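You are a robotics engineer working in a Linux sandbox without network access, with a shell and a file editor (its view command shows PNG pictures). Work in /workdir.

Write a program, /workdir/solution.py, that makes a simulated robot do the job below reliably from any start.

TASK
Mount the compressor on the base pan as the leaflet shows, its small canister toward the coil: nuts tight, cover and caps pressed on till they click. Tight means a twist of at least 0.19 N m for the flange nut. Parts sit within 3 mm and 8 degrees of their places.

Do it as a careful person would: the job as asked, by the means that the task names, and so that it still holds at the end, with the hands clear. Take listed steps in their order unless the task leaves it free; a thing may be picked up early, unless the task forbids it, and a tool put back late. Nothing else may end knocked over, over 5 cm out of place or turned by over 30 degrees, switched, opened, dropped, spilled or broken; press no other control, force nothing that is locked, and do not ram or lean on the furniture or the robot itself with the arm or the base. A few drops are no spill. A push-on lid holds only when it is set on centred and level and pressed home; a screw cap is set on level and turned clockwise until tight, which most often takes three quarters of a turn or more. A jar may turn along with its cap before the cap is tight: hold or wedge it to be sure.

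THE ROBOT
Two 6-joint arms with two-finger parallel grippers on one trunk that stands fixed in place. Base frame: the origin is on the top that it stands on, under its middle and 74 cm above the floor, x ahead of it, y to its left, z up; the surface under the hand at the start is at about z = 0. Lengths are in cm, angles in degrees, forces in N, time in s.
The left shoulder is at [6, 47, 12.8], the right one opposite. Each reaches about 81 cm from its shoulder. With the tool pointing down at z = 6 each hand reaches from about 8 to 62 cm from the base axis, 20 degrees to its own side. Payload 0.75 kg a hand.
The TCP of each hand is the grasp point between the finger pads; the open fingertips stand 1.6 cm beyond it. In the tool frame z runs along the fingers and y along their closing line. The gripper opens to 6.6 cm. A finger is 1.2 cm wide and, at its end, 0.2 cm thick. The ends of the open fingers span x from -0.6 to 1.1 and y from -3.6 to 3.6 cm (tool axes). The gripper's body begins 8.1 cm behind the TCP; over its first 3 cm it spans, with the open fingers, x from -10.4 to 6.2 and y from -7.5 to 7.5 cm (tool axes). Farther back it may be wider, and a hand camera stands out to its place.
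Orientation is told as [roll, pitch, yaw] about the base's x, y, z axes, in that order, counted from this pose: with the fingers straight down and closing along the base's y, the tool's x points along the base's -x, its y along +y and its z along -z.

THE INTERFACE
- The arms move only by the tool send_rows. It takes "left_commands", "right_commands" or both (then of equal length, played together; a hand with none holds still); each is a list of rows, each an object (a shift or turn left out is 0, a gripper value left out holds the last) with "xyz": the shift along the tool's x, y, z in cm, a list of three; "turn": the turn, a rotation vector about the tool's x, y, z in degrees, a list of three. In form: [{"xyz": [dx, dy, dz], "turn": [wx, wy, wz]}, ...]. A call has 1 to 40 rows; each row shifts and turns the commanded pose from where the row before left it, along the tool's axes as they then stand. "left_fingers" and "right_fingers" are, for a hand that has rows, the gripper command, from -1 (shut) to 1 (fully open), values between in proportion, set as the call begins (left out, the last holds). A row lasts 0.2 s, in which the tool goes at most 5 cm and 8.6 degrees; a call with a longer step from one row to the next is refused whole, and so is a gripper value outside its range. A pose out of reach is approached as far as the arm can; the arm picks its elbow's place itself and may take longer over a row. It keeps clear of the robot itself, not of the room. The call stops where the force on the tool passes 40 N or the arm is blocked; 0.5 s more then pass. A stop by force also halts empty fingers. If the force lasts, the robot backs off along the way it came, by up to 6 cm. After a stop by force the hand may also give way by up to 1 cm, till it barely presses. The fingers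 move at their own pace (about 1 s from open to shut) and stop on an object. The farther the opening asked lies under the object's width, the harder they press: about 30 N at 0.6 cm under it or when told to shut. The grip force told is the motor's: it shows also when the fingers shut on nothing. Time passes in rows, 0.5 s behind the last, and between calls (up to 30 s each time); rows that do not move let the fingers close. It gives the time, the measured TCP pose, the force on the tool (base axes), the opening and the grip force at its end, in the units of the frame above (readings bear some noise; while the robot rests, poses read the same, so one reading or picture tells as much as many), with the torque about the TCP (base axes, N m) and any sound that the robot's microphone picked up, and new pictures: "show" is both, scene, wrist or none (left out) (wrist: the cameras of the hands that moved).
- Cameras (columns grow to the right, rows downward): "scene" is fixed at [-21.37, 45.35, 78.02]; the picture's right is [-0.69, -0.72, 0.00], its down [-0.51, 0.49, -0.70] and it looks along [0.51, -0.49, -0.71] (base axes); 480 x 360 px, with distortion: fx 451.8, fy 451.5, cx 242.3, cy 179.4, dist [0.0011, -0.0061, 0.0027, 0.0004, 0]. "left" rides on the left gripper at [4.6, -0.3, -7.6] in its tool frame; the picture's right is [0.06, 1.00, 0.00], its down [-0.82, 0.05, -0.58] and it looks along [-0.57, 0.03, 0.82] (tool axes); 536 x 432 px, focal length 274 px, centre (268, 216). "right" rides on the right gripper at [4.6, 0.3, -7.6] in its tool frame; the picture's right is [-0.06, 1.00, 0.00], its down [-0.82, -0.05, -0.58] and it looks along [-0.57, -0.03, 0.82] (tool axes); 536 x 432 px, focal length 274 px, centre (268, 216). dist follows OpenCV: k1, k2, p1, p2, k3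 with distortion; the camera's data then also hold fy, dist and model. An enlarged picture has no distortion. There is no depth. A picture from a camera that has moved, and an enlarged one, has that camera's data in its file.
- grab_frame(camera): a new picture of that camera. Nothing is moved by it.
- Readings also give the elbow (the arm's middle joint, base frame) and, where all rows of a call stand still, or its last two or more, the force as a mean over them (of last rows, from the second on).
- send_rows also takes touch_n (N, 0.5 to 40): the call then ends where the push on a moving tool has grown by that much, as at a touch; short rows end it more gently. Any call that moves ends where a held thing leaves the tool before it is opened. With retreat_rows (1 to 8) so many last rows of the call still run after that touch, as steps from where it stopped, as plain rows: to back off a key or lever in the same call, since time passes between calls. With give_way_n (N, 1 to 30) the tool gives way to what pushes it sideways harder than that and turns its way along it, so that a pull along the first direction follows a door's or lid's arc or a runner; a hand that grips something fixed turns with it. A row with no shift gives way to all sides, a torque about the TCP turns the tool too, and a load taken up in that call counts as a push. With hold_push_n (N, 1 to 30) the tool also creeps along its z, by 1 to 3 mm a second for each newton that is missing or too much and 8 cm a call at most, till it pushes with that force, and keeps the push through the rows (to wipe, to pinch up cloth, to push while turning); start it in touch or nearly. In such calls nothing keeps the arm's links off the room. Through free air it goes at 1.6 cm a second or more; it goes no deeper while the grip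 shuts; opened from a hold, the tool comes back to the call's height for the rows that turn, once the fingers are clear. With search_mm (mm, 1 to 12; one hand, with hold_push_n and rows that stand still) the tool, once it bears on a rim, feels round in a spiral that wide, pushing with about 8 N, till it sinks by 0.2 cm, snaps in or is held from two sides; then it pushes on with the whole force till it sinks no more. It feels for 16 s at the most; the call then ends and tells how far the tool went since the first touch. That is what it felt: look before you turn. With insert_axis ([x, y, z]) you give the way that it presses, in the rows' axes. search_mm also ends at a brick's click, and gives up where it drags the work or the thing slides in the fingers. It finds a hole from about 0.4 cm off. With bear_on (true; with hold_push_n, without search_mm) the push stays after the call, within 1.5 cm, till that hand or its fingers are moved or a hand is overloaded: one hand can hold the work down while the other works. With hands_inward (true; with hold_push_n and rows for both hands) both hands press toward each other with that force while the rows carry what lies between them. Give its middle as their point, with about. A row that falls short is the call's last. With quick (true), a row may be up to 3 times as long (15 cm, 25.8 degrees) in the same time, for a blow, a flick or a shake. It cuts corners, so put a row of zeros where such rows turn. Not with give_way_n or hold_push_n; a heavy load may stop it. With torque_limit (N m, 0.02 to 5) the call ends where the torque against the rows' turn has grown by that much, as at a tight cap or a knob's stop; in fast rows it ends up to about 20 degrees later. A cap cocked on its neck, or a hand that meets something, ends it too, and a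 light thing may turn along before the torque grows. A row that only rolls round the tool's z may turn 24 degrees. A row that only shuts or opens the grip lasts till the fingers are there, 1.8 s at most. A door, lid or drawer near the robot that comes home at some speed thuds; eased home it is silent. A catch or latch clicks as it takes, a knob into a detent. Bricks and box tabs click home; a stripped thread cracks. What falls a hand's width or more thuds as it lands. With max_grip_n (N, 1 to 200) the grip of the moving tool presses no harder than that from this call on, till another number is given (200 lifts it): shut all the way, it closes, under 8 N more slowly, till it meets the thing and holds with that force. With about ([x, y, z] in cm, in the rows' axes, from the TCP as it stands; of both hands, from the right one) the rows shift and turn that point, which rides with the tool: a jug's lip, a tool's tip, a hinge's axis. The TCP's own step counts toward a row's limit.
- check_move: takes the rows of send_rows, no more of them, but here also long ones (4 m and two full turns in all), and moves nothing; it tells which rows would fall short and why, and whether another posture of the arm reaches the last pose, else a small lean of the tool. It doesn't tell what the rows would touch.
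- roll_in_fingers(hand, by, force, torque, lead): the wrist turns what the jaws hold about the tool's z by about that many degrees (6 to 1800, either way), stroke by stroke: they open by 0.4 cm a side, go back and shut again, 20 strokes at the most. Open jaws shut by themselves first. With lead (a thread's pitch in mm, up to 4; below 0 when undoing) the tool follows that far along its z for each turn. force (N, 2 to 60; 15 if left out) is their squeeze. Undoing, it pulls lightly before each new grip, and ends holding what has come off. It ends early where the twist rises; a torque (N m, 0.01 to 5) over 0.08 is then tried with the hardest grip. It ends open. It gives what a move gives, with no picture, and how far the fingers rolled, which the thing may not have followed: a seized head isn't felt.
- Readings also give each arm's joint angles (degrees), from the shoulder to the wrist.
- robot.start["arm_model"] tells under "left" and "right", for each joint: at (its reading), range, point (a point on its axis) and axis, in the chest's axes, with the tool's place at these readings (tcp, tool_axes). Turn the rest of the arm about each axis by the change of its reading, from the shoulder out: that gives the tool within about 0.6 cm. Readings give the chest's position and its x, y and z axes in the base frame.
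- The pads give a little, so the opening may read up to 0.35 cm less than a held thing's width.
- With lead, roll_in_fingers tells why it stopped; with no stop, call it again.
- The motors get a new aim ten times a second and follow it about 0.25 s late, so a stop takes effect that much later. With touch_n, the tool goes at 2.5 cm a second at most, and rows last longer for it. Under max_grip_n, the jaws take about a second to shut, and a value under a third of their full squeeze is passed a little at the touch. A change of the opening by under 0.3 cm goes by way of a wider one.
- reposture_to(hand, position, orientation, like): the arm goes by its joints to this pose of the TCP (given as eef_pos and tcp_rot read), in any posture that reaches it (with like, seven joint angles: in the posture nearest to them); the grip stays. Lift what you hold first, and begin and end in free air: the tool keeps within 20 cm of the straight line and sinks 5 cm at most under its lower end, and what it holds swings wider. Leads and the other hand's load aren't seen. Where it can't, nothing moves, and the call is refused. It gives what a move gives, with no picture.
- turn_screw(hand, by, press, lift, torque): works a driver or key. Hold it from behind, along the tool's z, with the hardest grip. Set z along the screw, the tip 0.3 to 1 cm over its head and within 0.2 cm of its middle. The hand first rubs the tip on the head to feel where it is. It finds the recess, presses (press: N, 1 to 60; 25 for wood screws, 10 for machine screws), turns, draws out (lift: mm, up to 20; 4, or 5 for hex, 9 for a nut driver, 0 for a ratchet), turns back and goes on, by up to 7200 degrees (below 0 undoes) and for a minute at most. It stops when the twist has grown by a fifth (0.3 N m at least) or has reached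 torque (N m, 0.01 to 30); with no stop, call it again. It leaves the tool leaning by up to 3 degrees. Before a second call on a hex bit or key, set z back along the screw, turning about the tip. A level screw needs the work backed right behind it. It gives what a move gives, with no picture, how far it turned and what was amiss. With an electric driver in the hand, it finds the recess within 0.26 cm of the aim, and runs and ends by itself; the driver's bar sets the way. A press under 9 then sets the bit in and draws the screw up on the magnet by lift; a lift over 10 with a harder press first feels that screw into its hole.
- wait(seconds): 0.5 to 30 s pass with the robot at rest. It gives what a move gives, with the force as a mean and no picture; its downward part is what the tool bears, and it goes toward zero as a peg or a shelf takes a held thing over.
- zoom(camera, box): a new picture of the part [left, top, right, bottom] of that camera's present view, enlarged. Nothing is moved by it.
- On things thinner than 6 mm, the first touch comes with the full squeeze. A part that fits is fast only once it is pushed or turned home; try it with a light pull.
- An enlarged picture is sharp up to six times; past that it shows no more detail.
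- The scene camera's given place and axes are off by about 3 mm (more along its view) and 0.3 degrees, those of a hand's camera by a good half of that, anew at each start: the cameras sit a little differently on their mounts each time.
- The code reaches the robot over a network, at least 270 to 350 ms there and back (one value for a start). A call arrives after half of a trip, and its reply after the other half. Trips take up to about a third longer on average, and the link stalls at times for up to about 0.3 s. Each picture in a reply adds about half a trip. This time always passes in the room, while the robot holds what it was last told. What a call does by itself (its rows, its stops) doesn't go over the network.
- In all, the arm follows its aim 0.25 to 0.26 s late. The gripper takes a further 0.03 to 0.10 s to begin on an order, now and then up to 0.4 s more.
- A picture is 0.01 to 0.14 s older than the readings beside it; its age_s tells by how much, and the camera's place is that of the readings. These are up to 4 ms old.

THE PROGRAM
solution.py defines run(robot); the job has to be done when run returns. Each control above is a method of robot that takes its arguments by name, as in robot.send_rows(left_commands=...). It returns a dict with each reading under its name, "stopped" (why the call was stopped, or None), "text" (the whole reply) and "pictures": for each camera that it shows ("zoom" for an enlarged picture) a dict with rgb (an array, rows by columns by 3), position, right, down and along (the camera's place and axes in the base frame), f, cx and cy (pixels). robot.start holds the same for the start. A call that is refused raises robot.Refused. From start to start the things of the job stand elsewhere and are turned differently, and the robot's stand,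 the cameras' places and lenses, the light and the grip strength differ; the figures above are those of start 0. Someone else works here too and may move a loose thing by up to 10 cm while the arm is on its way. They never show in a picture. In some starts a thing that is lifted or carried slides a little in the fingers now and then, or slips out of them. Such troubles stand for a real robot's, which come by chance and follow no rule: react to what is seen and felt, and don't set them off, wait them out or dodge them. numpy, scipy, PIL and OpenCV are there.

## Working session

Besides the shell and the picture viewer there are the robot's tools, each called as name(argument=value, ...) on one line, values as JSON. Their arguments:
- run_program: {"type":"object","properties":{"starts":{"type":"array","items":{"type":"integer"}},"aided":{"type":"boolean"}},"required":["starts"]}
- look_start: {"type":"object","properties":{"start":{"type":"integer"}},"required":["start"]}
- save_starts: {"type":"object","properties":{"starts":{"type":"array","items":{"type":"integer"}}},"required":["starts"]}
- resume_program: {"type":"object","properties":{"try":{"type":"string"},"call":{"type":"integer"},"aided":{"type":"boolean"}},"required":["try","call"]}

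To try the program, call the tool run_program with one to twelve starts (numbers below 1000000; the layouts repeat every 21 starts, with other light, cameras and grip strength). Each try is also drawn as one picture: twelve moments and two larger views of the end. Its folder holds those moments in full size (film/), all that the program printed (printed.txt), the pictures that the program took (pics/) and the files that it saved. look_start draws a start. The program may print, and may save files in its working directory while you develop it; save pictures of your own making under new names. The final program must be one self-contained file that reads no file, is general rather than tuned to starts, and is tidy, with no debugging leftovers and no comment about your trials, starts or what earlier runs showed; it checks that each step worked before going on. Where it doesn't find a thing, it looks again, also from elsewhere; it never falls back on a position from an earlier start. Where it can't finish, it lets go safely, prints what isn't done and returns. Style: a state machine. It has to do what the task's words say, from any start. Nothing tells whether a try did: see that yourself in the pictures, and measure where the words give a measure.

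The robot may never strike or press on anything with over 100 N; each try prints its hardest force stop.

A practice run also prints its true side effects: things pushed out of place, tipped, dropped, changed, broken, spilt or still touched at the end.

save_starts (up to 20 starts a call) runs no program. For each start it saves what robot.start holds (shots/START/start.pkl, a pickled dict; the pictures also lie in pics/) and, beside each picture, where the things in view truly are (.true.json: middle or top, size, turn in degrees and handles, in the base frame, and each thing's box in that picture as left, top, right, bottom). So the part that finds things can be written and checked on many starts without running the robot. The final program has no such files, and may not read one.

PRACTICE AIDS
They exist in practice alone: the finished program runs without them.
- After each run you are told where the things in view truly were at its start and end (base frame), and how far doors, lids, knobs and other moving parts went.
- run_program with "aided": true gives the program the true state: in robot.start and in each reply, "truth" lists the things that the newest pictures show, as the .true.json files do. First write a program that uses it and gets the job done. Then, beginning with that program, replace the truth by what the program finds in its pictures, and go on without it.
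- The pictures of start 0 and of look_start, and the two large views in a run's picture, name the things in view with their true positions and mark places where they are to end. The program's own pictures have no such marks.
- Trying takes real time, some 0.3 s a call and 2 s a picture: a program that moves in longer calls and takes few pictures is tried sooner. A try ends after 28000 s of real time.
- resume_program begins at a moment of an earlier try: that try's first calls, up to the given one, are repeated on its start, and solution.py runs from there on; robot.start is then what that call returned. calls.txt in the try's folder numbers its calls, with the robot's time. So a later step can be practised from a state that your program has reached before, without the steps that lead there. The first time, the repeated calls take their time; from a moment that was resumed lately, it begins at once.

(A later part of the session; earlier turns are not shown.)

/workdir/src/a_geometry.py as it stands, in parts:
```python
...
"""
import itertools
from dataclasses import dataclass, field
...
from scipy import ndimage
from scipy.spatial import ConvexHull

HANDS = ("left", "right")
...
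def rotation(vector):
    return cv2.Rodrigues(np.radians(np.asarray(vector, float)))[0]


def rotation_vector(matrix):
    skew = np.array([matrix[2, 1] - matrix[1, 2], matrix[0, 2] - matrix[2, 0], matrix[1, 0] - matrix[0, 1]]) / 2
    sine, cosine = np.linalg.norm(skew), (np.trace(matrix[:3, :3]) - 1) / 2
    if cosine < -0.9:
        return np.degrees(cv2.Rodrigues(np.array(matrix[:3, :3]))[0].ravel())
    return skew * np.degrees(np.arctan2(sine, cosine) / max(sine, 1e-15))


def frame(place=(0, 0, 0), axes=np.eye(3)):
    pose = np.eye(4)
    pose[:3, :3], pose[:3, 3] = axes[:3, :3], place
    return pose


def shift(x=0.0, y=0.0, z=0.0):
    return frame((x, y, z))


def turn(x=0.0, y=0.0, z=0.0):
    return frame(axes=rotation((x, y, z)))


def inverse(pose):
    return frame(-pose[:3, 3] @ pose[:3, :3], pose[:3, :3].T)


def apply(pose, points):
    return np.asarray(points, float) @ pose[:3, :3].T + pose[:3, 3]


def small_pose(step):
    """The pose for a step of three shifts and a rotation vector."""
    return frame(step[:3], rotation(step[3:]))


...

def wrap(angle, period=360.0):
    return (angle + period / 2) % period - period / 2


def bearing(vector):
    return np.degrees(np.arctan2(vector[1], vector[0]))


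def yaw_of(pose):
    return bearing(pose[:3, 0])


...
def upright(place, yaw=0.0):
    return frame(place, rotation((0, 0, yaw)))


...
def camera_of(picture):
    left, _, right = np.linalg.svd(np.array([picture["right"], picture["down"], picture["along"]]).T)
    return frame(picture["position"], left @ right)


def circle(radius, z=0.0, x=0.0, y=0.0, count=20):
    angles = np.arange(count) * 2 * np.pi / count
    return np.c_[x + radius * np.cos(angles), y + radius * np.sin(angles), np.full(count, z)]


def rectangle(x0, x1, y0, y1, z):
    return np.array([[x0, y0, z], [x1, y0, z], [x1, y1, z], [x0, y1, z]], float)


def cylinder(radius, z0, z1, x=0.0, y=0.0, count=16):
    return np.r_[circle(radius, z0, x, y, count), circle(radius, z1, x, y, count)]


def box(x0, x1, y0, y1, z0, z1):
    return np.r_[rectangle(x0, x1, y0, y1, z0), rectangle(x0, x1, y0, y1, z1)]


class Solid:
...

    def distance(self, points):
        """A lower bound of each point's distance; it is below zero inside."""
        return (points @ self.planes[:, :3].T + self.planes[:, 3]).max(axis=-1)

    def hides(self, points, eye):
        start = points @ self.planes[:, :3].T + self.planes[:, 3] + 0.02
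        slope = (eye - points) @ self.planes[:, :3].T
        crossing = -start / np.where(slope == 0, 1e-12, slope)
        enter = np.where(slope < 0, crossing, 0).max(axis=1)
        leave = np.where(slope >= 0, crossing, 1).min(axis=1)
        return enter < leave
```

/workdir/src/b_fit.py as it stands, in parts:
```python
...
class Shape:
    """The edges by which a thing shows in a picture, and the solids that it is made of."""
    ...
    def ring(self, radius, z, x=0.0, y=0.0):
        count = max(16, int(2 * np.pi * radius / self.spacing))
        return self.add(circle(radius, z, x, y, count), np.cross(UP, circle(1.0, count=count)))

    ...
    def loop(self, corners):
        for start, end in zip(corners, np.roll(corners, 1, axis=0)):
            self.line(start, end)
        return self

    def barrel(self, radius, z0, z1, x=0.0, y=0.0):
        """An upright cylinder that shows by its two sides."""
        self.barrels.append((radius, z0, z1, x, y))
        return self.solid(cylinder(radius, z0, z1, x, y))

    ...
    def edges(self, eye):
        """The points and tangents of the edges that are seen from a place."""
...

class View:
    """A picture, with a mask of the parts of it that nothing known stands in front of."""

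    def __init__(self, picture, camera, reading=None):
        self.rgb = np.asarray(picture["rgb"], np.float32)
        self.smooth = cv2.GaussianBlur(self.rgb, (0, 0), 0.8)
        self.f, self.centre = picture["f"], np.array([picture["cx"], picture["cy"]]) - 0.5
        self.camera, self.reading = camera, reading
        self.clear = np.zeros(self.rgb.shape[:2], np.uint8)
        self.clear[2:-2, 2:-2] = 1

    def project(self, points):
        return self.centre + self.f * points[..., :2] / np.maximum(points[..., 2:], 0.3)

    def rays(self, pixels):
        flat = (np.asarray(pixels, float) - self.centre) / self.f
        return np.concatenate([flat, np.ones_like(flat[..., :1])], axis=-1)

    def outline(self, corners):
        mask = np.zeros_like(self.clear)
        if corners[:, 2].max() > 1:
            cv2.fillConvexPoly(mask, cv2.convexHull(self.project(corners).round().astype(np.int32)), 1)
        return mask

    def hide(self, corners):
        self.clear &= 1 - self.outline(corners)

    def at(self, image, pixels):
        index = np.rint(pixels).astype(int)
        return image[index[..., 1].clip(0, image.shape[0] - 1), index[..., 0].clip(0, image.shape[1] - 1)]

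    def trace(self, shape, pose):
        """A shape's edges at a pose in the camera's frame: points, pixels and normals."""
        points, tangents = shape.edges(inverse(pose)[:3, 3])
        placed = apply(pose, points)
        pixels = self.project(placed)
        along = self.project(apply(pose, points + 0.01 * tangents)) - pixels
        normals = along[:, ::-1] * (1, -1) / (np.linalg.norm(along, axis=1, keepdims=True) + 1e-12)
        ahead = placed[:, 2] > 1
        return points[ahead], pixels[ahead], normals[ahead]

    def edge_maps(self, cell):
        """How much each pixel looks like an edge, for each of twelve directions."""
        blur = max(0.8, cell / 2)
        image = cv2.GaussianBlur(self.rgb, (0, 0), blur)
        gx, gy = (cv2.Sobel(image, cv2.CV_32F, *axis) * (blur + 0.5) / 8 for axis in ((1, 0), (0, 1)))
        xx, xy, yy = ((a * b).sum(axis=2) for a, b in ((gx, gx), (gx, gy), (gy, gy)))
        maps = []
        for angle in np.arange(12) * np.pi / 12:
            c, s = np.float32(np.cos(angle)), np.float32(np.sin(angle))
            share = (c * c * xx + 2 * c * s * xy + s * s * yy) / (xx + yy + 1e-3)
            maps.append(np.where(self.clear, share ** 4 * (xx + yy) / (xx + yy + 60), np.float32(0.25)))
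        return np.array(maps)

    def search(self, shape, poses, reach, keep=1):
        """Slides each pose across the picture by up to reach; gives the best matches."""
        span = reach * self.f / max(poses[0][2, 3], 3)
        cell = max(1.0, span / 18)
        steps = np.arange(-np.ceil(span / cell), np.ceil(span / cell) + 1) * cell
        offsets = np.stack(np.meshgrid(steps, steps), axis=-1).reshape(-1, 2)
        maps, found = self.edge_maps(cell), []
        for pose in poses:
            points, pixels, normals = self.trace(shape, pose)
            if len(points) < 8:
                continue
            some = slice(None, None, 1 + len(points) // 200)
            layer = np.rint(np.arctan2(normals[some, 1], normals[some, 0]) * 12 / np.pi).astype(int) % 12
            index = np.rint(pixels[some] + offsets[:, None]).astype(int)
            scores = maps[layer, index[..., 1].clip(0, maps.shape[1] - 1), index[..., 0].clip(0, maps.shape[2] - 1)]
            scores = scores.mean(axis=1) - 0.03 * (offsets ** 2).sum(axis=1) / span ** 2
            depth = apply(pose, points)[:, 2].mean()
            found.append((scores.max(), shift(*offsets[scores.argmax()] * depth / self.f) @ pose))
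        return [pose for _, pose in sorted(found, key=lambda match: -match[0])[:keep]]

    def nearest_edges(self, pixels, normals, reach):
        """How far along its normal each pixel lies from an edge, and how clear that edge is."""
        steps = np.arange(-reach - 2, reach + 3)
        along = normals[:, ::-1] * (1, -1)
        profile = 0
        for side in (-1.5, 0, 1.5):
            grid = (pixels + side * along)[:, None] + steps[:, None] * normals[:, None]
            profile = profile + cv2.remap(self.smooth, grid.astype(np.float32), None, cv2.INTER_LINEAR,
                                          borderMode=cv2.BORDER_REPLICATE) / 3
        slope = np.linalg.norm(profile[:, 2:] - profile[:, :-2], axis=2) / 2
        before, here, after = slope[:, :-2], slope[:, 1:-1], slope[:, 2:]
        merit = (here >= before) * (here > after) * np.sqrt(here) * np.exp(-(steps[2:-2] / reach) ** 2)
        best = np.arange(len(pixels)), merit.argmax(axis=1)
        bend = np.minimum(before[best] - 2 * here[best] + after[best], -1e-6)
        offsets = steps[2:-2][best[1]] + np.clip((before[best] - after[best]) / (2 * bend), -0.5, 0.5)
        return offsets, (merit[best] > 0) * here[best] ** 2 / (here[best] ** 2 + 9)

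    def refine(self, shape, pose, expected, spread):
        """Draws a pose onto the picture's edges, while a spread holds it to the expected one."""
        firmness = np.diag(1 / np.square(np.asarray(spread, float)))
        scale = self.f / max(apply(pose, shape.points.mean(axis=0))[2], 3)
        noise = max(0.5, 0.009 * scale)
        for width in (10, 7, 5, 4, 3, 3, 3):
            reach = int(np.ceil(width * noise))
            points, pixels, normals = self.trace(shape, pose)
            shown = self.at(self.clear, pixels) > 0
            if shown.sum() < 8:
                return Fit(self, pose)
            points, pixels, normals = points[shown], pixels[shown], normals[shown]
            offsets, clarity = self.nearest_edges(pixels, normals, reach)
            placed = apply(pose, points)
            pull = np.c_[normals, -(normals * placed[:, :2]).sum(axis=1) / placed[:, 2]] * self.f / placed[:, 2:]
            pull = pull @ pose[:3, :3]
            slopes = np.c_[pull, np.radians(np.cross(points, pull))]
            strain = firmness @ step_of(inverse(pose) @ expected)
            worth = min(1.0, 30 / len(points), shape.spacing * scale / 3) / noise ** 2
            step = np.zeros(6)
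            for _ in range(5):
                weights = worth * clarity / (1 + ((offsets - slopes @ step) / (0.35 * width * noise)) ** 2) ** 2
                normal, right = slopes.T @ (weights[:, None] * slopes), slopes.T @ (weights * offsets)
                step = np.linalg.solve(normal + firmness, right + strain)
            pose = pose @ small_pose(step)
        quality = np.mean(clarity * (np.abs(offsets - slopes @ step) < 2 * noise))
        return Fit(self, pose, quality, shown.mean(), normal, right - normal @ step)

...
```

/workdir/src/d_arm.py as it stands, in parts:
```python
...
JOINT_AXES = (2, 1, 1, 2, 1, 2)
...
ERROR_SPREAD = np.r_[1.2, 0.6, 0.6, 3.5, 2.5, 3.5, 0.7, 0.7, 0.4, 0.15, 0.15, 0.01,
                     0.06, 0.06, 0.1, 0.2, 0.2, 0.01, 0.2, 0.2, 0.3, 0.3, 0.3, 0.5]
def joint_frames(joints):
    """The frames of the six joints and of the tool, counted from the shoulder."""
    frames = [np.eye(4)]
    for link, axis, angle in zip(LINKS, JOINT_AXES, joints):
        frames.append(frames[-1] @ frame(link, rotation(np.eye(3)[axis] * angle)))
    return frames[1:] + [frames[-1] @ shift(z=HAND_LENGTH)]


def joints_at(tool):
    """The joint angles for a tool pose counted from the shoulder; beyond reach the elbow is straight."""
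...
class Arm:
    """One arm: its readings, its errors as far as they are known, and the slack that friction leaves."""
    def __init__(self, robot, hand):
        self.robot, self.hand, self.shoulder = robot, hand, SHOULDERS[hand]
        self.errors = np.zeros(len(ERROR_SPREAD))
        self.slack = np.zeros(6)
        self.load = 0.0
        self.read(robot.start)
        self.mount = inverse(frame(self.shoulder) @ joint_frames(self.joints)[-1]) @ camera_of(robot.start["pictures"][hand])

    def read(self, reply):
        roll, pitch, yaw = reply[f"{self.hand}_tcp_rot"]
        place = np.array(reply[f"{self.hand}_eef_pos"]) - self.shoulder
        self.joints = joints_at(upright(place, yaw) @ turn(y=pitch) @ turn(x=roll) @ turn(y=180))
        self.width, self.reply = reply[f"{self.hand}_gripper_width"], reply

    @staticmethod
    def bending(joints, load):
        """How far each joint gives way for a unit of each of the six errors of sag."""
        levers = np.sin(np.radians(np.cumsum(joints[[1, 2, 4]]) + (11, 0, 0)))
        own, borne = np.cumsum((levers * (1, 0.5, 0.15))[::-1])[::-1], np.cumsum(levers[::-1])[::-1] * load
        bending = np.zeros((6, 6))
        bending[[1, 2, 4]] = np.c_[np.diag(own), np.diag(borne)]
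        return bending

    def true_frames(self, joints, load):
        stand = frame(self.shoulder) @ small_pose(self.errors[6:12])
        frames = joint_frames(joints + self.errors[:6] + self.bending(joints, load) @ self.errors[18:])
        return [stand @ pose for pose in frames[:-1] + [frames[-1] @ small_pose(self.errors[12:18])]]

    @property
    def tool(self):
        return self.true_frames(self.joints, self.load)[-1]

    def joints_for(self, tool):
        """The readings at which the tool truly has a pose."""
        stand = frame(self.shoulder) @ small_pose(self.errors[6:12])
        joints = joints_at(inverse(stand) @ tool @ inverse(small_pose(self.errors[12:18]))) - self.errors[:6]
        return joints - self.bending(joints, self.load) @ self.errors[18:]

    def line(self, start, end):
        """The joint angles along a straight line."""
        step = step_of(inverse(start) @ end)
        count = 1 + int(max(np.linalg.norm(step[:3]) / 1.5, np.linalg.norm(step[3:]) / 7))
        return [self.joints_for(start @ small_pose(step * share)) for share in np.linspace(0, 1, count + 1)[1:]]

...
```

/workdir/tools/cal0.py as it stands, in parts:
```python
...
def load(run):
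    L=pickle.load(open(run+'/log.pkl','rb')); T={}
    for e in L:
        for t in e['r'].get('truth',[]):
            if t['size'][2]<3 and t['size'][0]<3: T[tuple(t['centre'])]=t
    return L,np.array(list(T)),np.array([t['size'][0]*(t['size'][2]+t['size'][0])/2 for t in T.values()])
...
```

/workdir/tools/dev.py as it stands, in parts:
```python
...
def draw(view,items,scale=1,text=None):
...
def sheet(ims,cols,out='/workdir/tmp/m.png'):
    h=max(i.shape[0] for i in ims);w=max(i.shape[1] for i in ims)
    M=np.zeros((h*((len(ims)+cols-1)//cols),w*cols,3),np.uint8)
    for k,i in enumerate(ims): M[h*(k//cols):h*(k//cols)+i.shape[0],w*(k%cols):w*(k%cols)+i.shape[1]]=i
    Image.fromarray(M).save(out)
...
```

View /workdir/tmp/m.png

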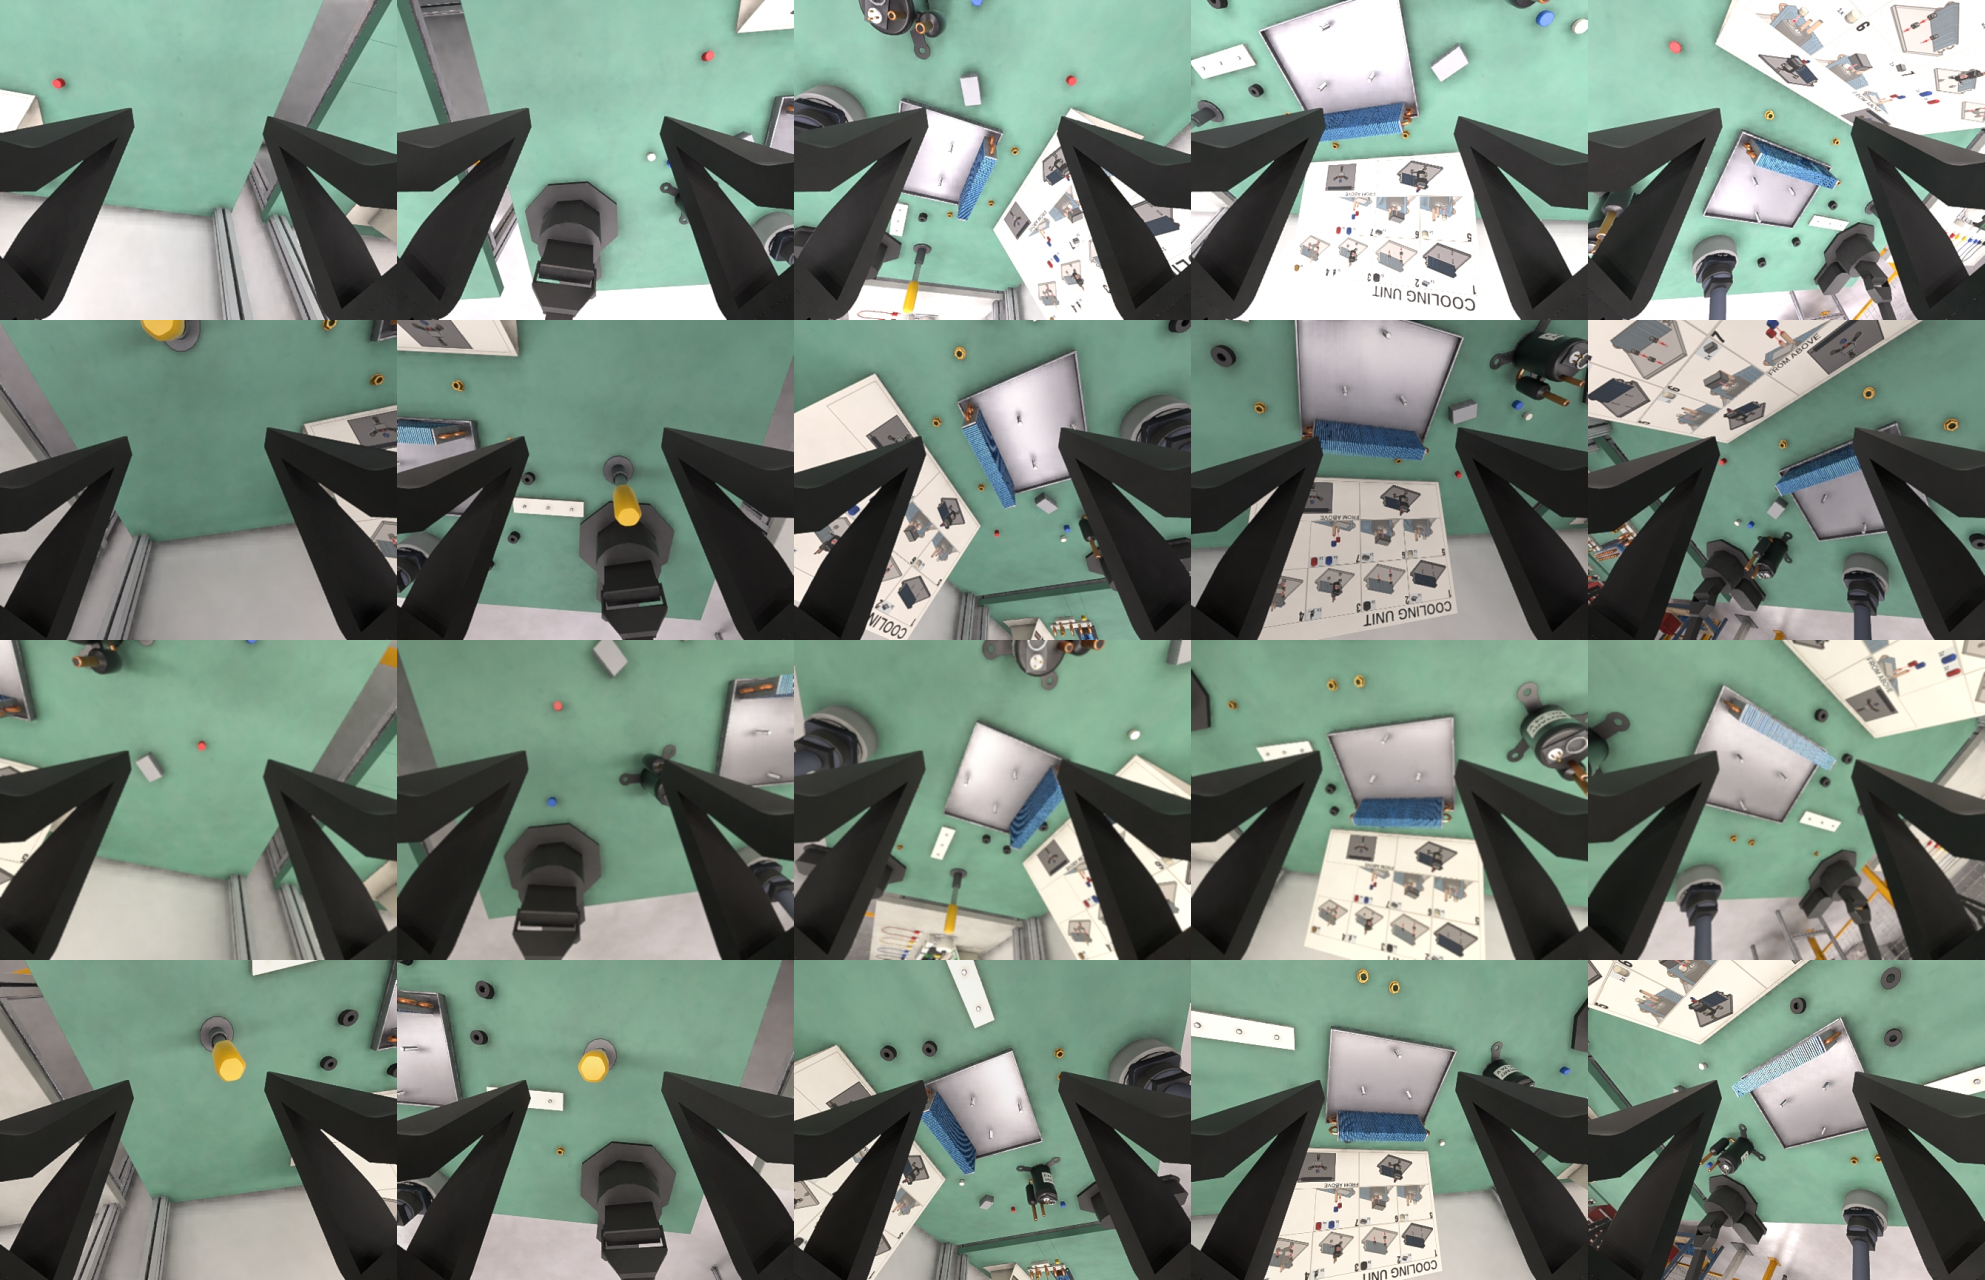

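```bash
cd /workdir && mkdir -p old && cp -r src old/src1 && python3 - <<'EOF'
s=open('src/a_geometry.py').read()
s=s.replace('''def wrap(''','''def nudge(pose, step):
    """A pose shifted along, and turned in its place about, the axes that it is given in."""
    return frame(pose[:3, 3] + step[:3], rotation(step[3:]) @ pose[:3, :3])


def gap(start, end):
    """The nudge that leads from one pose to another."""
    return np.r_[end[:3, 3] - start[:3, 3], rotation_vector(end[:3, :3] @ start[:3, :3].T)]


def twice(pose):
    """The matrix that carries a step from a pose's axes into those that the pose is given in."""
    return np.kron(np.eye(2), pose[:3, :3])


def wrap(''',1)
s=s.replace('''    def distance(self, points):''','''        self.middle = self.corners.mean(axis=0)
        self.radius = np.linalg.norm(self.corners - self.middle, axis=1).max()

    def at(self, pose):
        moved, normals = copy.copy(self), self.planes[:, :3] @ pose[:3, :3].T
        moved.corners, moved.middle = apply(pose, self.corners), apply(pose, self.middle)
        moved.planes = np.c_[normals, self.planes[:, 3] - normals @ pose[:3, 3]]
        return moved

    def distance(self, points):''').replace("axis=0)\n\n        self.middle","axis=0)\n        self.middle")
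s=s.replace("def hides(self, points, eye):","def hides(self, points, eye, margin=-0.02):").replace("self.planes[:, 3] + 0.02","self.planes[:, 3] - margin").replace("import itertools","import copy\nimport itertools")
open('src/a_geometry.py','w').write(s)

s=open('src/b_fit.py').read()
a=s.index('class View'); b=s.index('    def edge_maps'); c=s.index('    def search'); d=s.index('    def nearest_edges'); e=s.index('    def refine')
s=s[:a]+'''class View:
    """A picture of a hand's camera, with what is known to stand in front of things in it."""

    def __init__(self, picture, arm):
        self.rgb = np.asarray(picture["rgb"], np.float32)
        self.smooth = cv2.GaussianBlur(self.rgb, (0, 0), 0.8)
        self.f, self.centre = picture["f"], np.array([picture["cx"], picture["cy"]]) - 0.5
        self.arm, self.joints, self.load = arm, arm.joints_in(picture), arm.load
        self.clear = np.zeros(self.rgb.shape[:2], np.uint8)
        self.clear[2:-2, 2:-2] = 1
        self.blockers = []

    @property
    def camera(self):
        return self.arm.true_frames(self.joints, self.load)[-1] @ self.arm.mount

    def project(self, points):
        return self.centre + self.f * points[..., :2] / np.maximum(points[..., 2:], 0.3)

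    def on_level(self, pixels, z):
        """Where the rays of some pixels come down to a height."""
        flat, camera = (np.asarray(pixels, float) - self.centre) / self.f, self.camera
        rays = np.concatenate([flat, np.ones_like(flat[..., :1])], axis=-1) @ camera[:3, :3].T
        return camera[:3, 3] + rays * (z - camera[2, 3]) / np.minimum(rays[..., 2:], -1e-3)

    def outline(self, corners):
        mask = np.zeros_like(self.clear)
        if corners[:, 2].max() > 1:
            cv2.fillConvexPoly(mask, cv2.convexHull(self.project(corners).round().astype(np.int32)), 1)
        return mask

    def hide(self, corners):
        self.clear &= 1 - self.outline(corners)

    @staticmethod
    def at(image, pixels):
        index = np.rint(pixels).astype(int)
        return image[index[..., 1].clip(0, image.shape[0] - 1), index[..., 0].clip(0, image.shape[1] - 1)]

    def trace(self, shape, pose):
        """A shape's edges at a pose in the camera's frame: points, pixels and normals."""
        points, tangents = shape.edges(inverse(pose)[:3, 3])
        points, tangents = apply(pose, points), tangents @ pose[:3, :3].T
        seen = points[:, 2] > 1
        for solid in self.blockers:
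            seen &= ~solid.hides(points, np.zeros(3), 0.06)
        pixels = self.project(points[seen])
        along = self.project(points[seen] + 0.01 * tangents[seen]) - pixels
        return points[seen], pixels, along[:, ::-1] * (1, -1) / (np.linalg.norm(along, axis=1, keepdims=True) + 1e-12)

'''+s[b:c]+'''    def variants(self, shape, pose, steps, cell):
        """Those of some nudges of a pose that differ in more than their place in the picture."""
        marks = shape.points[::1 + len(shape.points) // 20]
        ray, poses, looks = apply(pose, marks).mean(axis=0), [], np.full((1, len(marks), 2), np.inf)
        for step in steps:
            variant = nudge(pose, step)
            middle = apply(variant, marks).mean(axis=0)
            variant = frame(ray * (middle @ ray) / (ray @ ray) - middle) @ variant
            look = self.project(apply(variant, marks))
            if np.square(looks - look).mean(axis=(1, 2)).min() > cell ** 2:
                poses, looks = poses + [variant], np.r_[looks, [look]]
        return poses

    def search(self, shape, guesses, covariance, keep):
        """Slides variants of each guess across the picture; gives the best matches, each with its guess."""
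        steps = np.random.default_rng(0).multivariate_normal(np.zeros(6), 1.5 * covariance, 20 + 400 // len(guesses))
        steps[0] = 0
        scatter = self.project(np.array([apply(nudge(guesses[0], step), shape.points.mean(axis=0)) for step in steps]))
        span = np.clip(2.5 * scatter.std(axis=0).max(), 3, 150)
        cell = max(1.0, span / 18)
        ticks = np.arange(-np.ceil(span / cell), np.ceil(span / cell) + 1) * cell
        offsets = np.stack(np.meshgrid(ticks, ticks), axis=-1).reshape(-1, 2)
        maps, found = self.edge_maps(cell), []
        for guess in guesses:
            for pose in self.variants(shape, guess, steps, cell):
                points, pixels, normals = self.trace(shape, pose)
                if len(points) < 8:
                    continue
                some = slice(None, None, 1 + len(points) // 150)
                layer = np.rint(np.arctan2(normals[some, 1], normals[some, 0]) * 12 / np.pi).astype(int) % 12
                index = np.rint(pixels[some] + offsets[:, None]).astype(int)
                scores = maps[layer, index[..., 1].clip(0, maps.shape[1] - 1), index[..., 0].clip(0, maps.shape[2] - 1)]
                scores = scores.mean(axis=1) - 0.03 * (offsets ** 2).sum(axis=1) / span ** 2
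                found.append((scores.max(), shift(*offsets[scores.argmax()] * points[:, 2].mean() / self.f) @ pose, guess))
        return [match[1:] for match in sorted(found, key=lambda match: -match[0])[:keep]]

'''+s[d:e]+'''    def refine(self, shape, pose, guess, covariance):
        """Draws a pose onto the picture's edges, while its covariance holds it to the guess."""
        firmness = np.linalg.inv(covariance)
        scale = self.f / max(apply(pose, shape.points.mean(axis=0))[2], 3)
        noise = max(0.5, 0.009 * scale)
        for width in (10, 7, 5, 4, 3, 3, 3):
            points, pixels, normals = self.trace(shape, pose)
            shown = self.at(self.clear, pixels) > 0
            if shown.sum() < 8:
                return Fit(self, pose, guess)
            points, pixels, normals = points[shown], pixels[shown], normals[shown]
            offsets, clarity = self.nearest_edges(pixels, normals, int(np.ceil(width * noise)))
            pull = np.c_[normals, -(normals * points[:, :2]).sum(axis=1) / points[:, 2]] * self.f / points[:, 2:]
            slopes = np.c_[pull, np.radians(np.cross(points - pose[:3, 3], pull))]
            worth = min(1.0, 30 / len(points), shape.spacing * scale / 3) / noise ** 2
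            strain, step = firmness @ gap(pose, guess), np.zeros(6)
            for _ in range(5):
                weights = worth * clarity / (1 + ((offsets - slopes @ step) / (0.35 * width * noise)) ** 2) ** 2
                normal, right = slopes.T @ (weights[:, None] * slopes), slopes.T @ (weights * offsets)
                step = np.linalg.solve(normal + firmness, right + strain)
            pose = nudge(pose, step)
        quality = np.mean(clarity * (np.abs(offsets - slopes @ step) < 2 * noise))
        whole = len(shape.edges(inverse(pose)[:3, 3])[0])
        return Fit(self, pose, guess, quality, len(points) / max(whole, len(points)), normal, right - normal @ step)

    def fit(self, shape, guesses, covariance, keep=4):
        """The best fit of a shape near any of some poses in the camera's frame."""
        fits = [self.refine(shape, pose, guess, covariance) for pose, guess in self.search(shape, guesses, covariance, keep)]
        return max(fits, key=lambda fit: fit.quality * np.sqrt(fit.shown), default=Fit(self, guesses[0], guesses[0]))


@dataclass
class Fit:
    """A shape's pose in a camera's frame, with the normal equations that the edges give for it."""
    view: View
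    pose: np.ndarray
    guess: np.ndarray
    quality: float = 0.0
    shown: float = 0.0
    normal: np.ndarray = None
    right: np.ndarray = None


'''
open('src/b_fit.py','w').write(s)

s=open('src/d_arm.py').read()
s=s.replace('''        self.mount = inverse(frame(self.shoulder) @ joint_frames(self.joints)[-1]) @ camera_of(robot.start["pictures"][hand])
''','''        self.read_mount()
''').replace('''    @staticmethod
    def bending''','''    def read_mount(self):
        """Takes the camera's place on the hand, as the robot tells it, from the last reply."""
        self.picture = self.reply["pictures"][self.hand]
        self.told_mount = inverse(frame(self.shoulder) @ joint_frames(self.joints)[-1]) @ camera_of(self.picture)
        self.mount = self.told_mount

    def joints_in(self, picture):
        return joints_at(frame(-self.shoulder) @ camera_of(picture) @ inverse(self.told_mount))

    @staticmethod
    def bending''').replace('''    @property
    def tool''','''    def slopes(self, joints, load, point):
        """How each error nudges a frame at a point that rides with the hand."""
        frames = self.true_frames(joints, load)

        def about(pose):
            axes = pose[:3, :3]
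            return np.block([[axes, np.radians(np.cross(axes.T, point - pose[:3, 3]).T)], [np.zeros((3, 3)), axes]])

        by_joint = np.array([about(pose)[:, 3 + axis] for pose, axis in zip(frames, JOINT_AXES)]).T
        return np.c_[by_joint, about(frame(self.shoulder)), about(frames[-1]), by_joint @ self.bending(joints, load)]

    @property
    def tool''')
open('src/d_arm.py','w').write(s+"\n")
EOF
cat > src/c_models.py <<'EOF'
# ---------------------------------------------------------------- the things of the job

FEET = [apply(turn(z=angle), (5.8, 0, 0)) for angle in (60, 180, 300)]
STUDS = [foot + (-2, 0, 0) for foot in FEET]
PAN_FLOOR, STUD_TOP, FOOT_THICKNESS, PIPE_TOP = 0.3, 3.2, 0.26, 12.8
SHELL_PIPE, CANISTER_PIPE = 1.93, 4.66
FINGERTIP = 1.65
PINCH = np.array([0.25, 0.0, FINGERTIP - 0.45])


def pan_shape():
    shape = Shape(0.25).loop(rectangle(-10, 10, -12, 12, 0)).loop(rectangle(-10, 10, -12, 12, 1.4))
    shape.loop(rectangle(-9.71, 9.71, -11.71, 11.71, 1.4)).solid(box(-10, 10, -12, 12, 0, PAN_FLOOR))
    for wall in ((-10, -9.71, -12, 12), (9.71, 10, -12, 12), (-10, 10, -12, -11.71), (-10, 10, 11.71, 12)):
        shape.solid(box(*wall, 0, 1.4))
    shape.loop(rectangle(7, 9.5, -9.7, 9.7, 7.55)).line((7, -9.7, 0.57), (7, 9.7, 0.57))
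    shape.solid(box(7, 9.5, -9.7, 9.7, 0.57, 7.55)).solid(box(7.9, 8.6, -11.2, 11.2, 1, 7))
    for x, y, _ in STUDS:
        shape.barrel(0.395, PAN_FLOOR, 3.0, x, y)
    return shape


def studs_shape(studs):
    shape = Shape(0.05)
    for x, y, _ in studs:
        shape.ring(0.305, STUD_TOP, x, y).ring(0.395, 3.0, x, y).barrel(0.395, PAN_FLOOR, 3.0, x, y)
    return shape


def compressor_shape():
    shape = Shape(0.1).ring(2.83, FOOT_THICKNESS).barrel(2.71, 0.5, 7.4).barrel(2.77, 7.7, 8.87).ring(2.77, 8.87)
    for x, y, _ in FEET:
        leg = turn(z=bearing((x, y)))
        shape.ring(0.5, FOOT_THICKNESS, x, y).ring(1.28, FOOT_THICKNESS, x, y)
        shape.solid(apply(leg, box(0, 4.95, -0.85, 0.85, 0, FOOT_THICKNESS + 0.05)))
        for side in (-0.9, 0.9):
            shape.line(*apply(leg, [(2.9, side, FOOT_THICKNESS), (4.7, side, FOOT_THICKNESS)]))
    shape.loop(rectangle(-1.71, 0.5, -2.05, 2.05, 9.77)).solid(box(-1.71, 0.5, -2.05, 2.05, 8.9, 9.77))
    shape.ring(0.97, 10.09, -0.6, 0.9).ring(0.69, 10.0, -0.6, -1.15).solid(cylinder(0.4, 10.3, 10.9, -0.6, -1.15, 6))
    for x, radius in ((SHELL_PIPE, 0.39), (CANISTER_PIPE, 0.485)):
        shape.ring(radius - 0.15, PIPE_TOP, x).barrel(radius, 9.4, PIPE_TOP - 0.15, x)
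    return shape.barrel(1.36, 4, 8.3, CANISTER_PIPE)


def drum_shape(radius, top_radius, foot, shoulder, height):
    return Shape(0.05).ring(radius, foot).barrel(radius, foot, shoulder).ring(radius, shoulder).ring(top_radius, height)


def nut_shape():
    shape = Shape(0.05).ring(0.874, 0.15).loop(circle(0.74, 0.94, count=6)).ring(0.45, 1.0)
    return shape.solid(cylinder(0.74, 0, 0.94, count=6)).solid(cylinder(0.874, 0, 0.15))


def cover_shape():
    bottom, top = rectangle(-1.48, 1.48, -2.42, 2.42, 0), rectangle(-1.48, 1.48, -2.42, 2.42, 2.34)
    shape = Shape(0.1).loop(bottom).loop(top).solid(np.r_[bottom, top])
    for start, end in zip(bottom, top):
        shape.line(start, end)
    return shape


def fingers_shape(width):
    shape = Shape(0.05)
    for side in (-1, 1):
        def place(x, y, z):
            return x, side * (width / 2 + 0.02 + y), z

        shape.line(place(-0.226, 0, FINGERTIP), place(0.729, 0, FINGERTIP))
        shape.line(place(-0.226, 0, FINGERTIP), place(-1.274, 0.269, -1.5))
        shape.line(place(0.729, 0.33, FINGERTIP), place(1.285, 1.4, -1))
    return shape


def finger_corners(width):
    """The corners of the convex pieces of both fingers, in the tool's frame."""
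    tip, knuckle = rectangle(-0.25, 0.76, 0, 0.36, FINGERTIP), rectangle(-1.85, 1.8, 0.3, 2.3, -3)
    root, slide = rectangle(-2.9, 2.7, 0.55, 2.7, -4.7), rectangle(-2.9, 2.7, 0.55, 2.7, -7)
    return [piece * (1, side, 1) + (0, side * width / 2, 0)
            for piece in (np.r_[tip, knuckle], np.r_[knuckle, root, slide]) for side in (-1, 1)]


@dataclass(eq=False)
class Kind:
    """A kind of part. Its frame has its origin under its middle."""
    name: str
    shape: Shape
    colour: str
    width: float
    height: float
    hold: float
    period: float = 0.0
    load: float = 0.0


GROMMET = Kind("grommet", drum_shape(1.187, 1.12, 0.1, 1.52, 1.6).ring(0.51, 1.6), "dark", 2.37, 1.6, 0.9)
NUT = Kind("flange nut", nut_shape(), "brass", 1.3, 1.0, 0.8, 60)
PROTECTOR = Kind("overload protector", drum_shape(0.734, 0.66, 0.02, 1.27, 1.4), "pale", 1.47, 1.4, 1.05)
BLUE_CAP = Kind("blue cap", drum_shape(0.81, 0.71, 0, 1.39, 1.49), "blue", 1.62, 1.5, 0.95)
RED_CAP = Kind("red cap", drum_shape(0.71, 0.61, 0, 1.39, 1.49), "red", 1.42, 1.5, 0.95)
COVER = Kind("terminal cover", cover_shape(), "pale", 4.85, 2.4, 1.5, 180)
COMPRESSOR = Kind("compressor", compressor_shape(), "dark", 5.45, PIPE_TOP, 7.0, 360, 1.0)
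PAN = Kind("base pan", pan_shape(), "pale", 24, 7.8, 0, 360)


EOF
cat > src/e_estimate.py <<'EOF'
# ---------------------------------------------------------------- calibration

@dataclass(eq=False)
class Mark:
    """A thing for as long as it stays in one place. Its spread tells how far it may be from where it was expected."""
    pose: np.ndarray
    spread: tuple
    latest: Fit = None

    def __post_init__(self):
        self.expected = self.pose

    @property
    def seen(self):
        """The pose as the latest picture gives it, which is the most exact one near that picture's posture."""
        return self.pose if self.latest is None else self.latest.view.camera @ self.latest.pose


class Calibration:
    """Finds the arms' errors and the marks' poses together, from all the fits so far."""

    def __init__(self, arms):
        self.arms, self.sightings, self.slots, self.size = arms, [], {}, 0
        for arm in arms:
            self.enter(arm, len(ERROR_SPREAD))
        self.solve()

    def enter(self, unknown, count):
        self.slots[unknown] = np.arange(self.size, self.size + count)
        self.size += count

    @staticmethod
    def wobble(pose):
        """The covariance of what the arms' errors leave unexplained of a pose in a camera's frame."""
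        return np.diag(np.repeat([0.035 + 0.0015 * np.linalg.norm(pose[:3, 3]), 0.15], 3) ** 2)

    @staticmethod
    def slopes(view, mark):
        return twice(view.camera).T @ np.c_[-view.arm.slopes(view.joints, view.load, mark.pose[:3, 3]), np.eye(6)]

    def predict(self, view, mark):
        """A mark's pose in a view's camera, and its covariance."""
        if mark in self.slots:
            index = np.r_[self.slots[view.arm], self.slots[mark]]
            known = self.covariance[np.ix_(index, index)]
        else:
            index = self.slots[view.arm]
            known = block_diag(self.covariance[np.ix_(index, index)], np.diag(np.square(mark.spread)))
        pose, slopes = inverse(view.camera) @ mark.pose, self.slopes(view, mark)
        return pose, slopes @ known @ slopes.T + self.wobble(pose)

    def add(self, mark, fit):
        if mark not in self.slots:
            self.enter(mark, 6)
        covariance = np.linalg.inv(fit.normal + np.diag(np.repeat([0.1, 1e-3], 3)))
        weight = np.linalg.inv(covariance + self.wobble(fit.pose))
        self.sightings.append((mark, fit, covariance @ fit.right, weight))
        mark.latest = fit
        self.solve()

    def solve(self):
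        marks = [unknown for unknown in self.slots if unknown not in self.arms]
        for doubt in (0, 0.1, 0.1):
            firmness = np.concatenate([ERROR_SPREAD] * len(self.arms) + [mark.spread for mark in marks]) ** -2.0
            strain = [-arm.errors for arm in self.arms] + [gap(mark.pose, mark.expected) for mark in marks]
            normal, right = np.diag(firmness), firmness * np.concatenate(strain)
            for mark, fit, offset, weight in self.sightings:
                miss = gap(inverse(fit.view.camera) @ mark.pose, fit.pose) + offset
                slopes, index = self.slopes(fit.view, mark), np.r_[self.slots[fit.view.arm], self.slots[mark]]
                weight = weight / (1 + doubt * miss @ weight @ miss)
                normal[np.ix_(index, index)] += slopes.T @ weight @ slopes
                right[index] += slopes.T @ weight @ miss
            self.covariance = np.linalg.inv(normal)
            step = self.covariance @ right
            for arm in self.arms:
                arm.errors = arm.errors + step[self.slots[arm]]
            for mark in marks:
                mark.pose = nudge(mark.pose, step[self.slots[mark]])


EOF
sed -i 's/^from scipy.spatial import ConvexHull/from scipy.linalg import block_diag\nfrom scipy.spatial import ConvexHull/' src/a_geometry.py
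cat > tmp/t.py <<'EOF'
exec(open('/workdir/tools/dev.py').read())
import time
class R: pass
def colours(v):
    P=v.on_level(np.stack(np.meshgrid(np.arange(0,536,4),np.arange(0,432,4)),-1),0); rgb=v.smooth[::4,::4]
    ok=(v.clear[::4,::4]>0)&(abs(P[...,0]-28)<30)&(abs(P[...,1])<58)&(rgb[...,1]>1.12*rgb[...,0])&(rgb[...,1]>.9*rgb[...,2])&(rgb[...,1]>60)
    return np.median(rgb[ok],0)
ims=[]; OUT={}
for s in (3,5,6,9,14,17):
    L=pickle.load(open(f'runs/013_start{s}/log.pkl','rb')); A={}
    for h in HANDS:
        e=[e for e in L if e['h']==h][0]; r=R(); r.start=dict(e['reply'],pictures=e['r']['pictures']); A[h]=Arm(r,h); A[h].mount=A[h].told_mount=small_pose({'left':np.array([4.645,-.279,-7.679,-28.103,-26.434,83.636]),'right':np.array([4.645,.286,-7.562,-26.908,-28.515,90.211])}[h])
        v=View(e['r']['pictures'][h],A[h]); f=v.fit(fingers_shape(6.61),[inverse(A[h].mount)],np.diag([.15,.15,.3,.2,.2,.2])**2); A[h].mount=inverse(f.pose); print(s,h,round(f.quality,2),gap(A[h].told_mount,A[h].mount))
    cal=Calibration(list(A.values())); V=[]; pan=None
    for e in L:
        a=A[e['h']]; v=View(e['r']['pictures'][e['h']],a); V.append(v)
        for c in finger_corners(6.6): v.hide(apply(inverse(a.mount),c))
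        v.clear=cv2.erode(v.clear,np.ones((5,5),np.uint8))
    for k in (3,2,4,8,7,9):
        v=V[k]; t=time.time()
        if pan is None:
            n=v.smooth/colours(v)*(.69,1,.84); blue=(n[...,2]>1.15*n[...,1])&(n[...,2]>1.5*n[...,0])&(v.clear>0)
            lab,c=ndimage.label(ndimage.binary_closing(blue,iterations=2)); big=np.bincount(lab.ravel())[1:].argmax()+1; P=v.on_level(np.argwhere(lab==big)[:,::-1],4.5)
            pan=Mark(upright(P.mean(0)*(1,1,0)-(8,0,0)),(2.5,2.5,.01,.05,.05,2)); print(pan.pose[:3,3])
        g,C=cal.predict(v,pan); f=v.fit(PAN.shape,[g],C,8)
        if f.quality>.4: cal.add(pan,f)
        print(k,round(f.quality,2),round(f.shown,2),pan.pose[:2,3].round(1),round(yaw_of(pan.pose),1),v.arm.errors[:9].round(1),round(time.time()-t,1))
        if k in(3,8): ims.append(draw(v,[(PAN.shape,f.pose)],.9))
    OUT[s]=(V,pan,L)
sheet(ims,4)
EOF
python3 tmp/t.py
```

```text
3 left 1.0 [-0.199  0.083  0.113  0.004  0.002 -0.104]
3 right 1.0 [-0.093  0.08  -0.116 -0.037  0.036  0.055]
[32.39   0.508  0.   ]
3 0.65 0.92 [31.4  1. ] -0.1 [ 0.2  0.1  0.1 -0.8 -0.1 -0.8  0.1 -0.  -0. ] 0.5
2 0.57 0.95 [30.9  0.9] -0.3 [ 0.4 -0.  -0.1 -1.9  0.1 -0.5  0.1 -0.   0.1] 0.2
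4 0.63 0.83 [31.   0.2] -1.1 [ 0.7  0.3 -0.1 -2.1 -0.5  0.8  0.1  0.   0.2] 0.2
8 0.71 0.93 [30.7  0.2] -1.3 [-0.5 -0.1 -0.1  3.7 -0.6  2.5  0.2 -0.   0.1] 0.5
7 0.67 0.93 [31.1  0.3] -0.4 [-1.9 -0.3 -0.2  4.8 -0.1  0.3  0.3  0.1  0.1] 0.2
9 0.61 0.84 [31.4  0.5] -0.1 [-2.2 -0.1 -0.2  4.6 -0.5 -0.4  0.2  0.1  0.2] 0.2
5 left 1.0 [ 0.215  0.022 -0.191  0.009  0.017  0.007]
5 right 0.99 [-0.206  0.018 -0.002  0.067  0.008 -0.083]
[29.83   1.155  0.   ]
3 0.67 0.9 [30.6  0.5] 0.4 [-0.2  0.   0.   1.1  0.2  1.5 -0.1  0.  -0. ] 0.4
2 0.74 0.97 [30.6  0.1] -0.4 [ 0.1  0.1 -0.   0.7 -0.1  2.7 -0.1  0.1  0. ] 0.2
4 0.68 0.82 [30.7  0.3] -0.1 [-0.1 -0.  -0.   1.   0.2  2.2 -0.1  0.1 -0. ] 0.3
8 0.68 1.0 [30.6  0.2] -0.1 [-0.4  0.2  0.2  0.1  0.8  2.2  0.1  0.1 -0.1] 0.5
7 0.69 0.99 [30.7  0.4] 0.1 [-0.7  0.2  0.1  0.3  0.7  1.6  0.1  0.  -0.1] 0.2
9 0.64 0.82 [30.6  0.2] -0.1 [-0.6  0.   0.2  0.4  1.   2.   0.1  0.1 -0.1] 0.2
6 left 1.0 [-0.167 -0.141  0.287  0.063 -0.03  -0.07 ]
6 right 0.98 [ 0.174  0.085 -0.446 -0.113 -0.001  0.203]
[ 31.489 -11.437   0.   ]
3 0.71 0.86 [ 30.3 -10.3] 0.7 [-0.1  0.3  0.2  0.8  1.2  2.1  0.1 -0.1 -0.1] 0.5
2 0.74 1.0 [ 30.3 -10.1] -0.1 [ 0.2  0.2  0.1  0.8  1.8  3.   0.1 -0.1 -0. ] 0.2
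4 0.69 0.86 [ 30.5 -10. ] 0.1 [ 0.1  0.1  0.2  1.1  1.9  2.7  0.1 -0.1 -0.1] 0.2
8 0.76 0.81 [ 30.4 -10. ] -0.1 [ 0.5  0.1  0.1  1.  -0.9 -2.9 -0.1 -0.  -0.1] 0.5
7 0.63 0.94 [31.1 -9.6] 0.8 [-1.1 -0.   0.   2.1 -1.  -5.4  0.  -0.1 -0.1] 0.3
9 0.72 0.82 [30.7 -9.9] 0.4 [-0.6 -0.2 -0.   2.  -0.4 -4.4  0.  -0.  -0.1] 0.2
9 left 1.0 [-0.204  0.006  0.351 -0.041  0.002  0.034]
9 right 0.99 [ 0.051  0.029 -0.342  0.111 -0.026 -0.044]
[27.62   8.125  0.   ]
3 0.75 0.85 [31.  10.2] 0.5 [-0.9  0.2  0.1  3.2 -1.9  4.  -0.3 -0.2 -0.2] 0.5
2 0.57 0.98 [31.1  9.5] -0.5 [-0.5  0.2  0.1  2.6 -2.4  5.4 -0.3 -0.1 -0.2] 0.3
4 0.87 0.8 [31.   9.8] -0.1 [-0.6  0.1  0.1  2.8 -2.   4.8 -0.3 -0.1 -0.2] 0.3
8 0.65 0.92 [31.1  9.7] -0.0 [-0.  -0.1 -0.1  1.2 -2.3  1.1 -0.   0.1 -0. ] 0.4
7 0.68 1.0 [31.2  9.8] 0.2 [-0.1 -0.  -0.1  1.1 -2.5  0.7 -0.   0.1 -0.1] 0.2
9 0.6 0.98 [31.2  9.9] 0.2 [-0.1  0.1 -0.1  1.1 -2.5  0.7 -0.   0.1 -0. ] 0.2
14 left 1.0 [-0.092 -0.05  -0.124  0.072 -0.028 -0.09 ]
14 right 1.0 [-0.21   0.05   0.037  0.053 -0.038  0.091]
[20.622 -4.867  0.   ]
3 0.69 0.79 [20.5 -5.4] 0.5 [-0.1  0.1  0.1  0.9  0.7  1.5  0.   0.  -0.1] 0.5
2 0.74 0.73 [20.9 -5.2] 0.3 [-0.1  0.1  0.1  1.7  1.   1.7 -0.   0.  -0.1] 0.2
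4 0.66 1.0 [20.7 -5.2] 0.5 [-0.2  0.1  0.1  1.5  1.2  1.5 -0.   0.  -0. ] 0.1
8 0.78 0.71 [21.  -5.2] 0.6 [ 0.4  0.1  0.1 -1.1  0.9 -1.4 -0.1  0.  -0. ] 0.4
7 0.76 0.84 [20.6 -5.1] 0.2 [ 0.6  0.2 -0.  -0.8  0.9 -0.4 -0.1 -0.1  0.1] 0.3
9 0.67 0.6 [20.5 -5.2] 0.1 [ 0.5  0.2 -0.  -0.5  0.9 -0.4 -0.  -0.1  0.1] 0.2
17 left 1.0 [-0.078  0.005  0.222  0.064 -0.01  -0.14 ]
17 right 1.0 [-0.011 -0.004  0.027 -0.046  0.003  0.098]
[33.637  0.495  0.   ]
3 0.62 0.92 [30.4 -1.4] 1.2 [ 0.4  0.   0.  -4.  -1.9 -0.1  0.3  0.2 -0.1] 0.5
2 0.67 0.94 [30.5 -1.7] -0.8 [ 1.1 -0.   0.1 -4.3 -1.6  2.4  0.2  0.2 -0.2] 0.2
4 0.5 0.84 [30.7 -1.3] -0.2 [ 0.8 -0.2  0.1 -3.9 -1.2  1.5  0.2  0.1 -0.2] 0.2
8 0.71 0.98 [30.4 -0.9] -0.5 [-0.2 -0.1  0.1  1.2  1.4 -0.9  0.1 -0.4 -0. ] 0.5
7 0.75 0.94 [30.8 -0.6] 0.1 [-1.1 -0.1  0.   1.7  1.1 -2.5  0.1 -0.6  0. ] 0.2
9 0.71 0.83 [30.8 -0.6] 0.0 [-1.  -0.  -0.   1.6  1.2 -2.2  0.1 -0.5  0. ] 0.2
```

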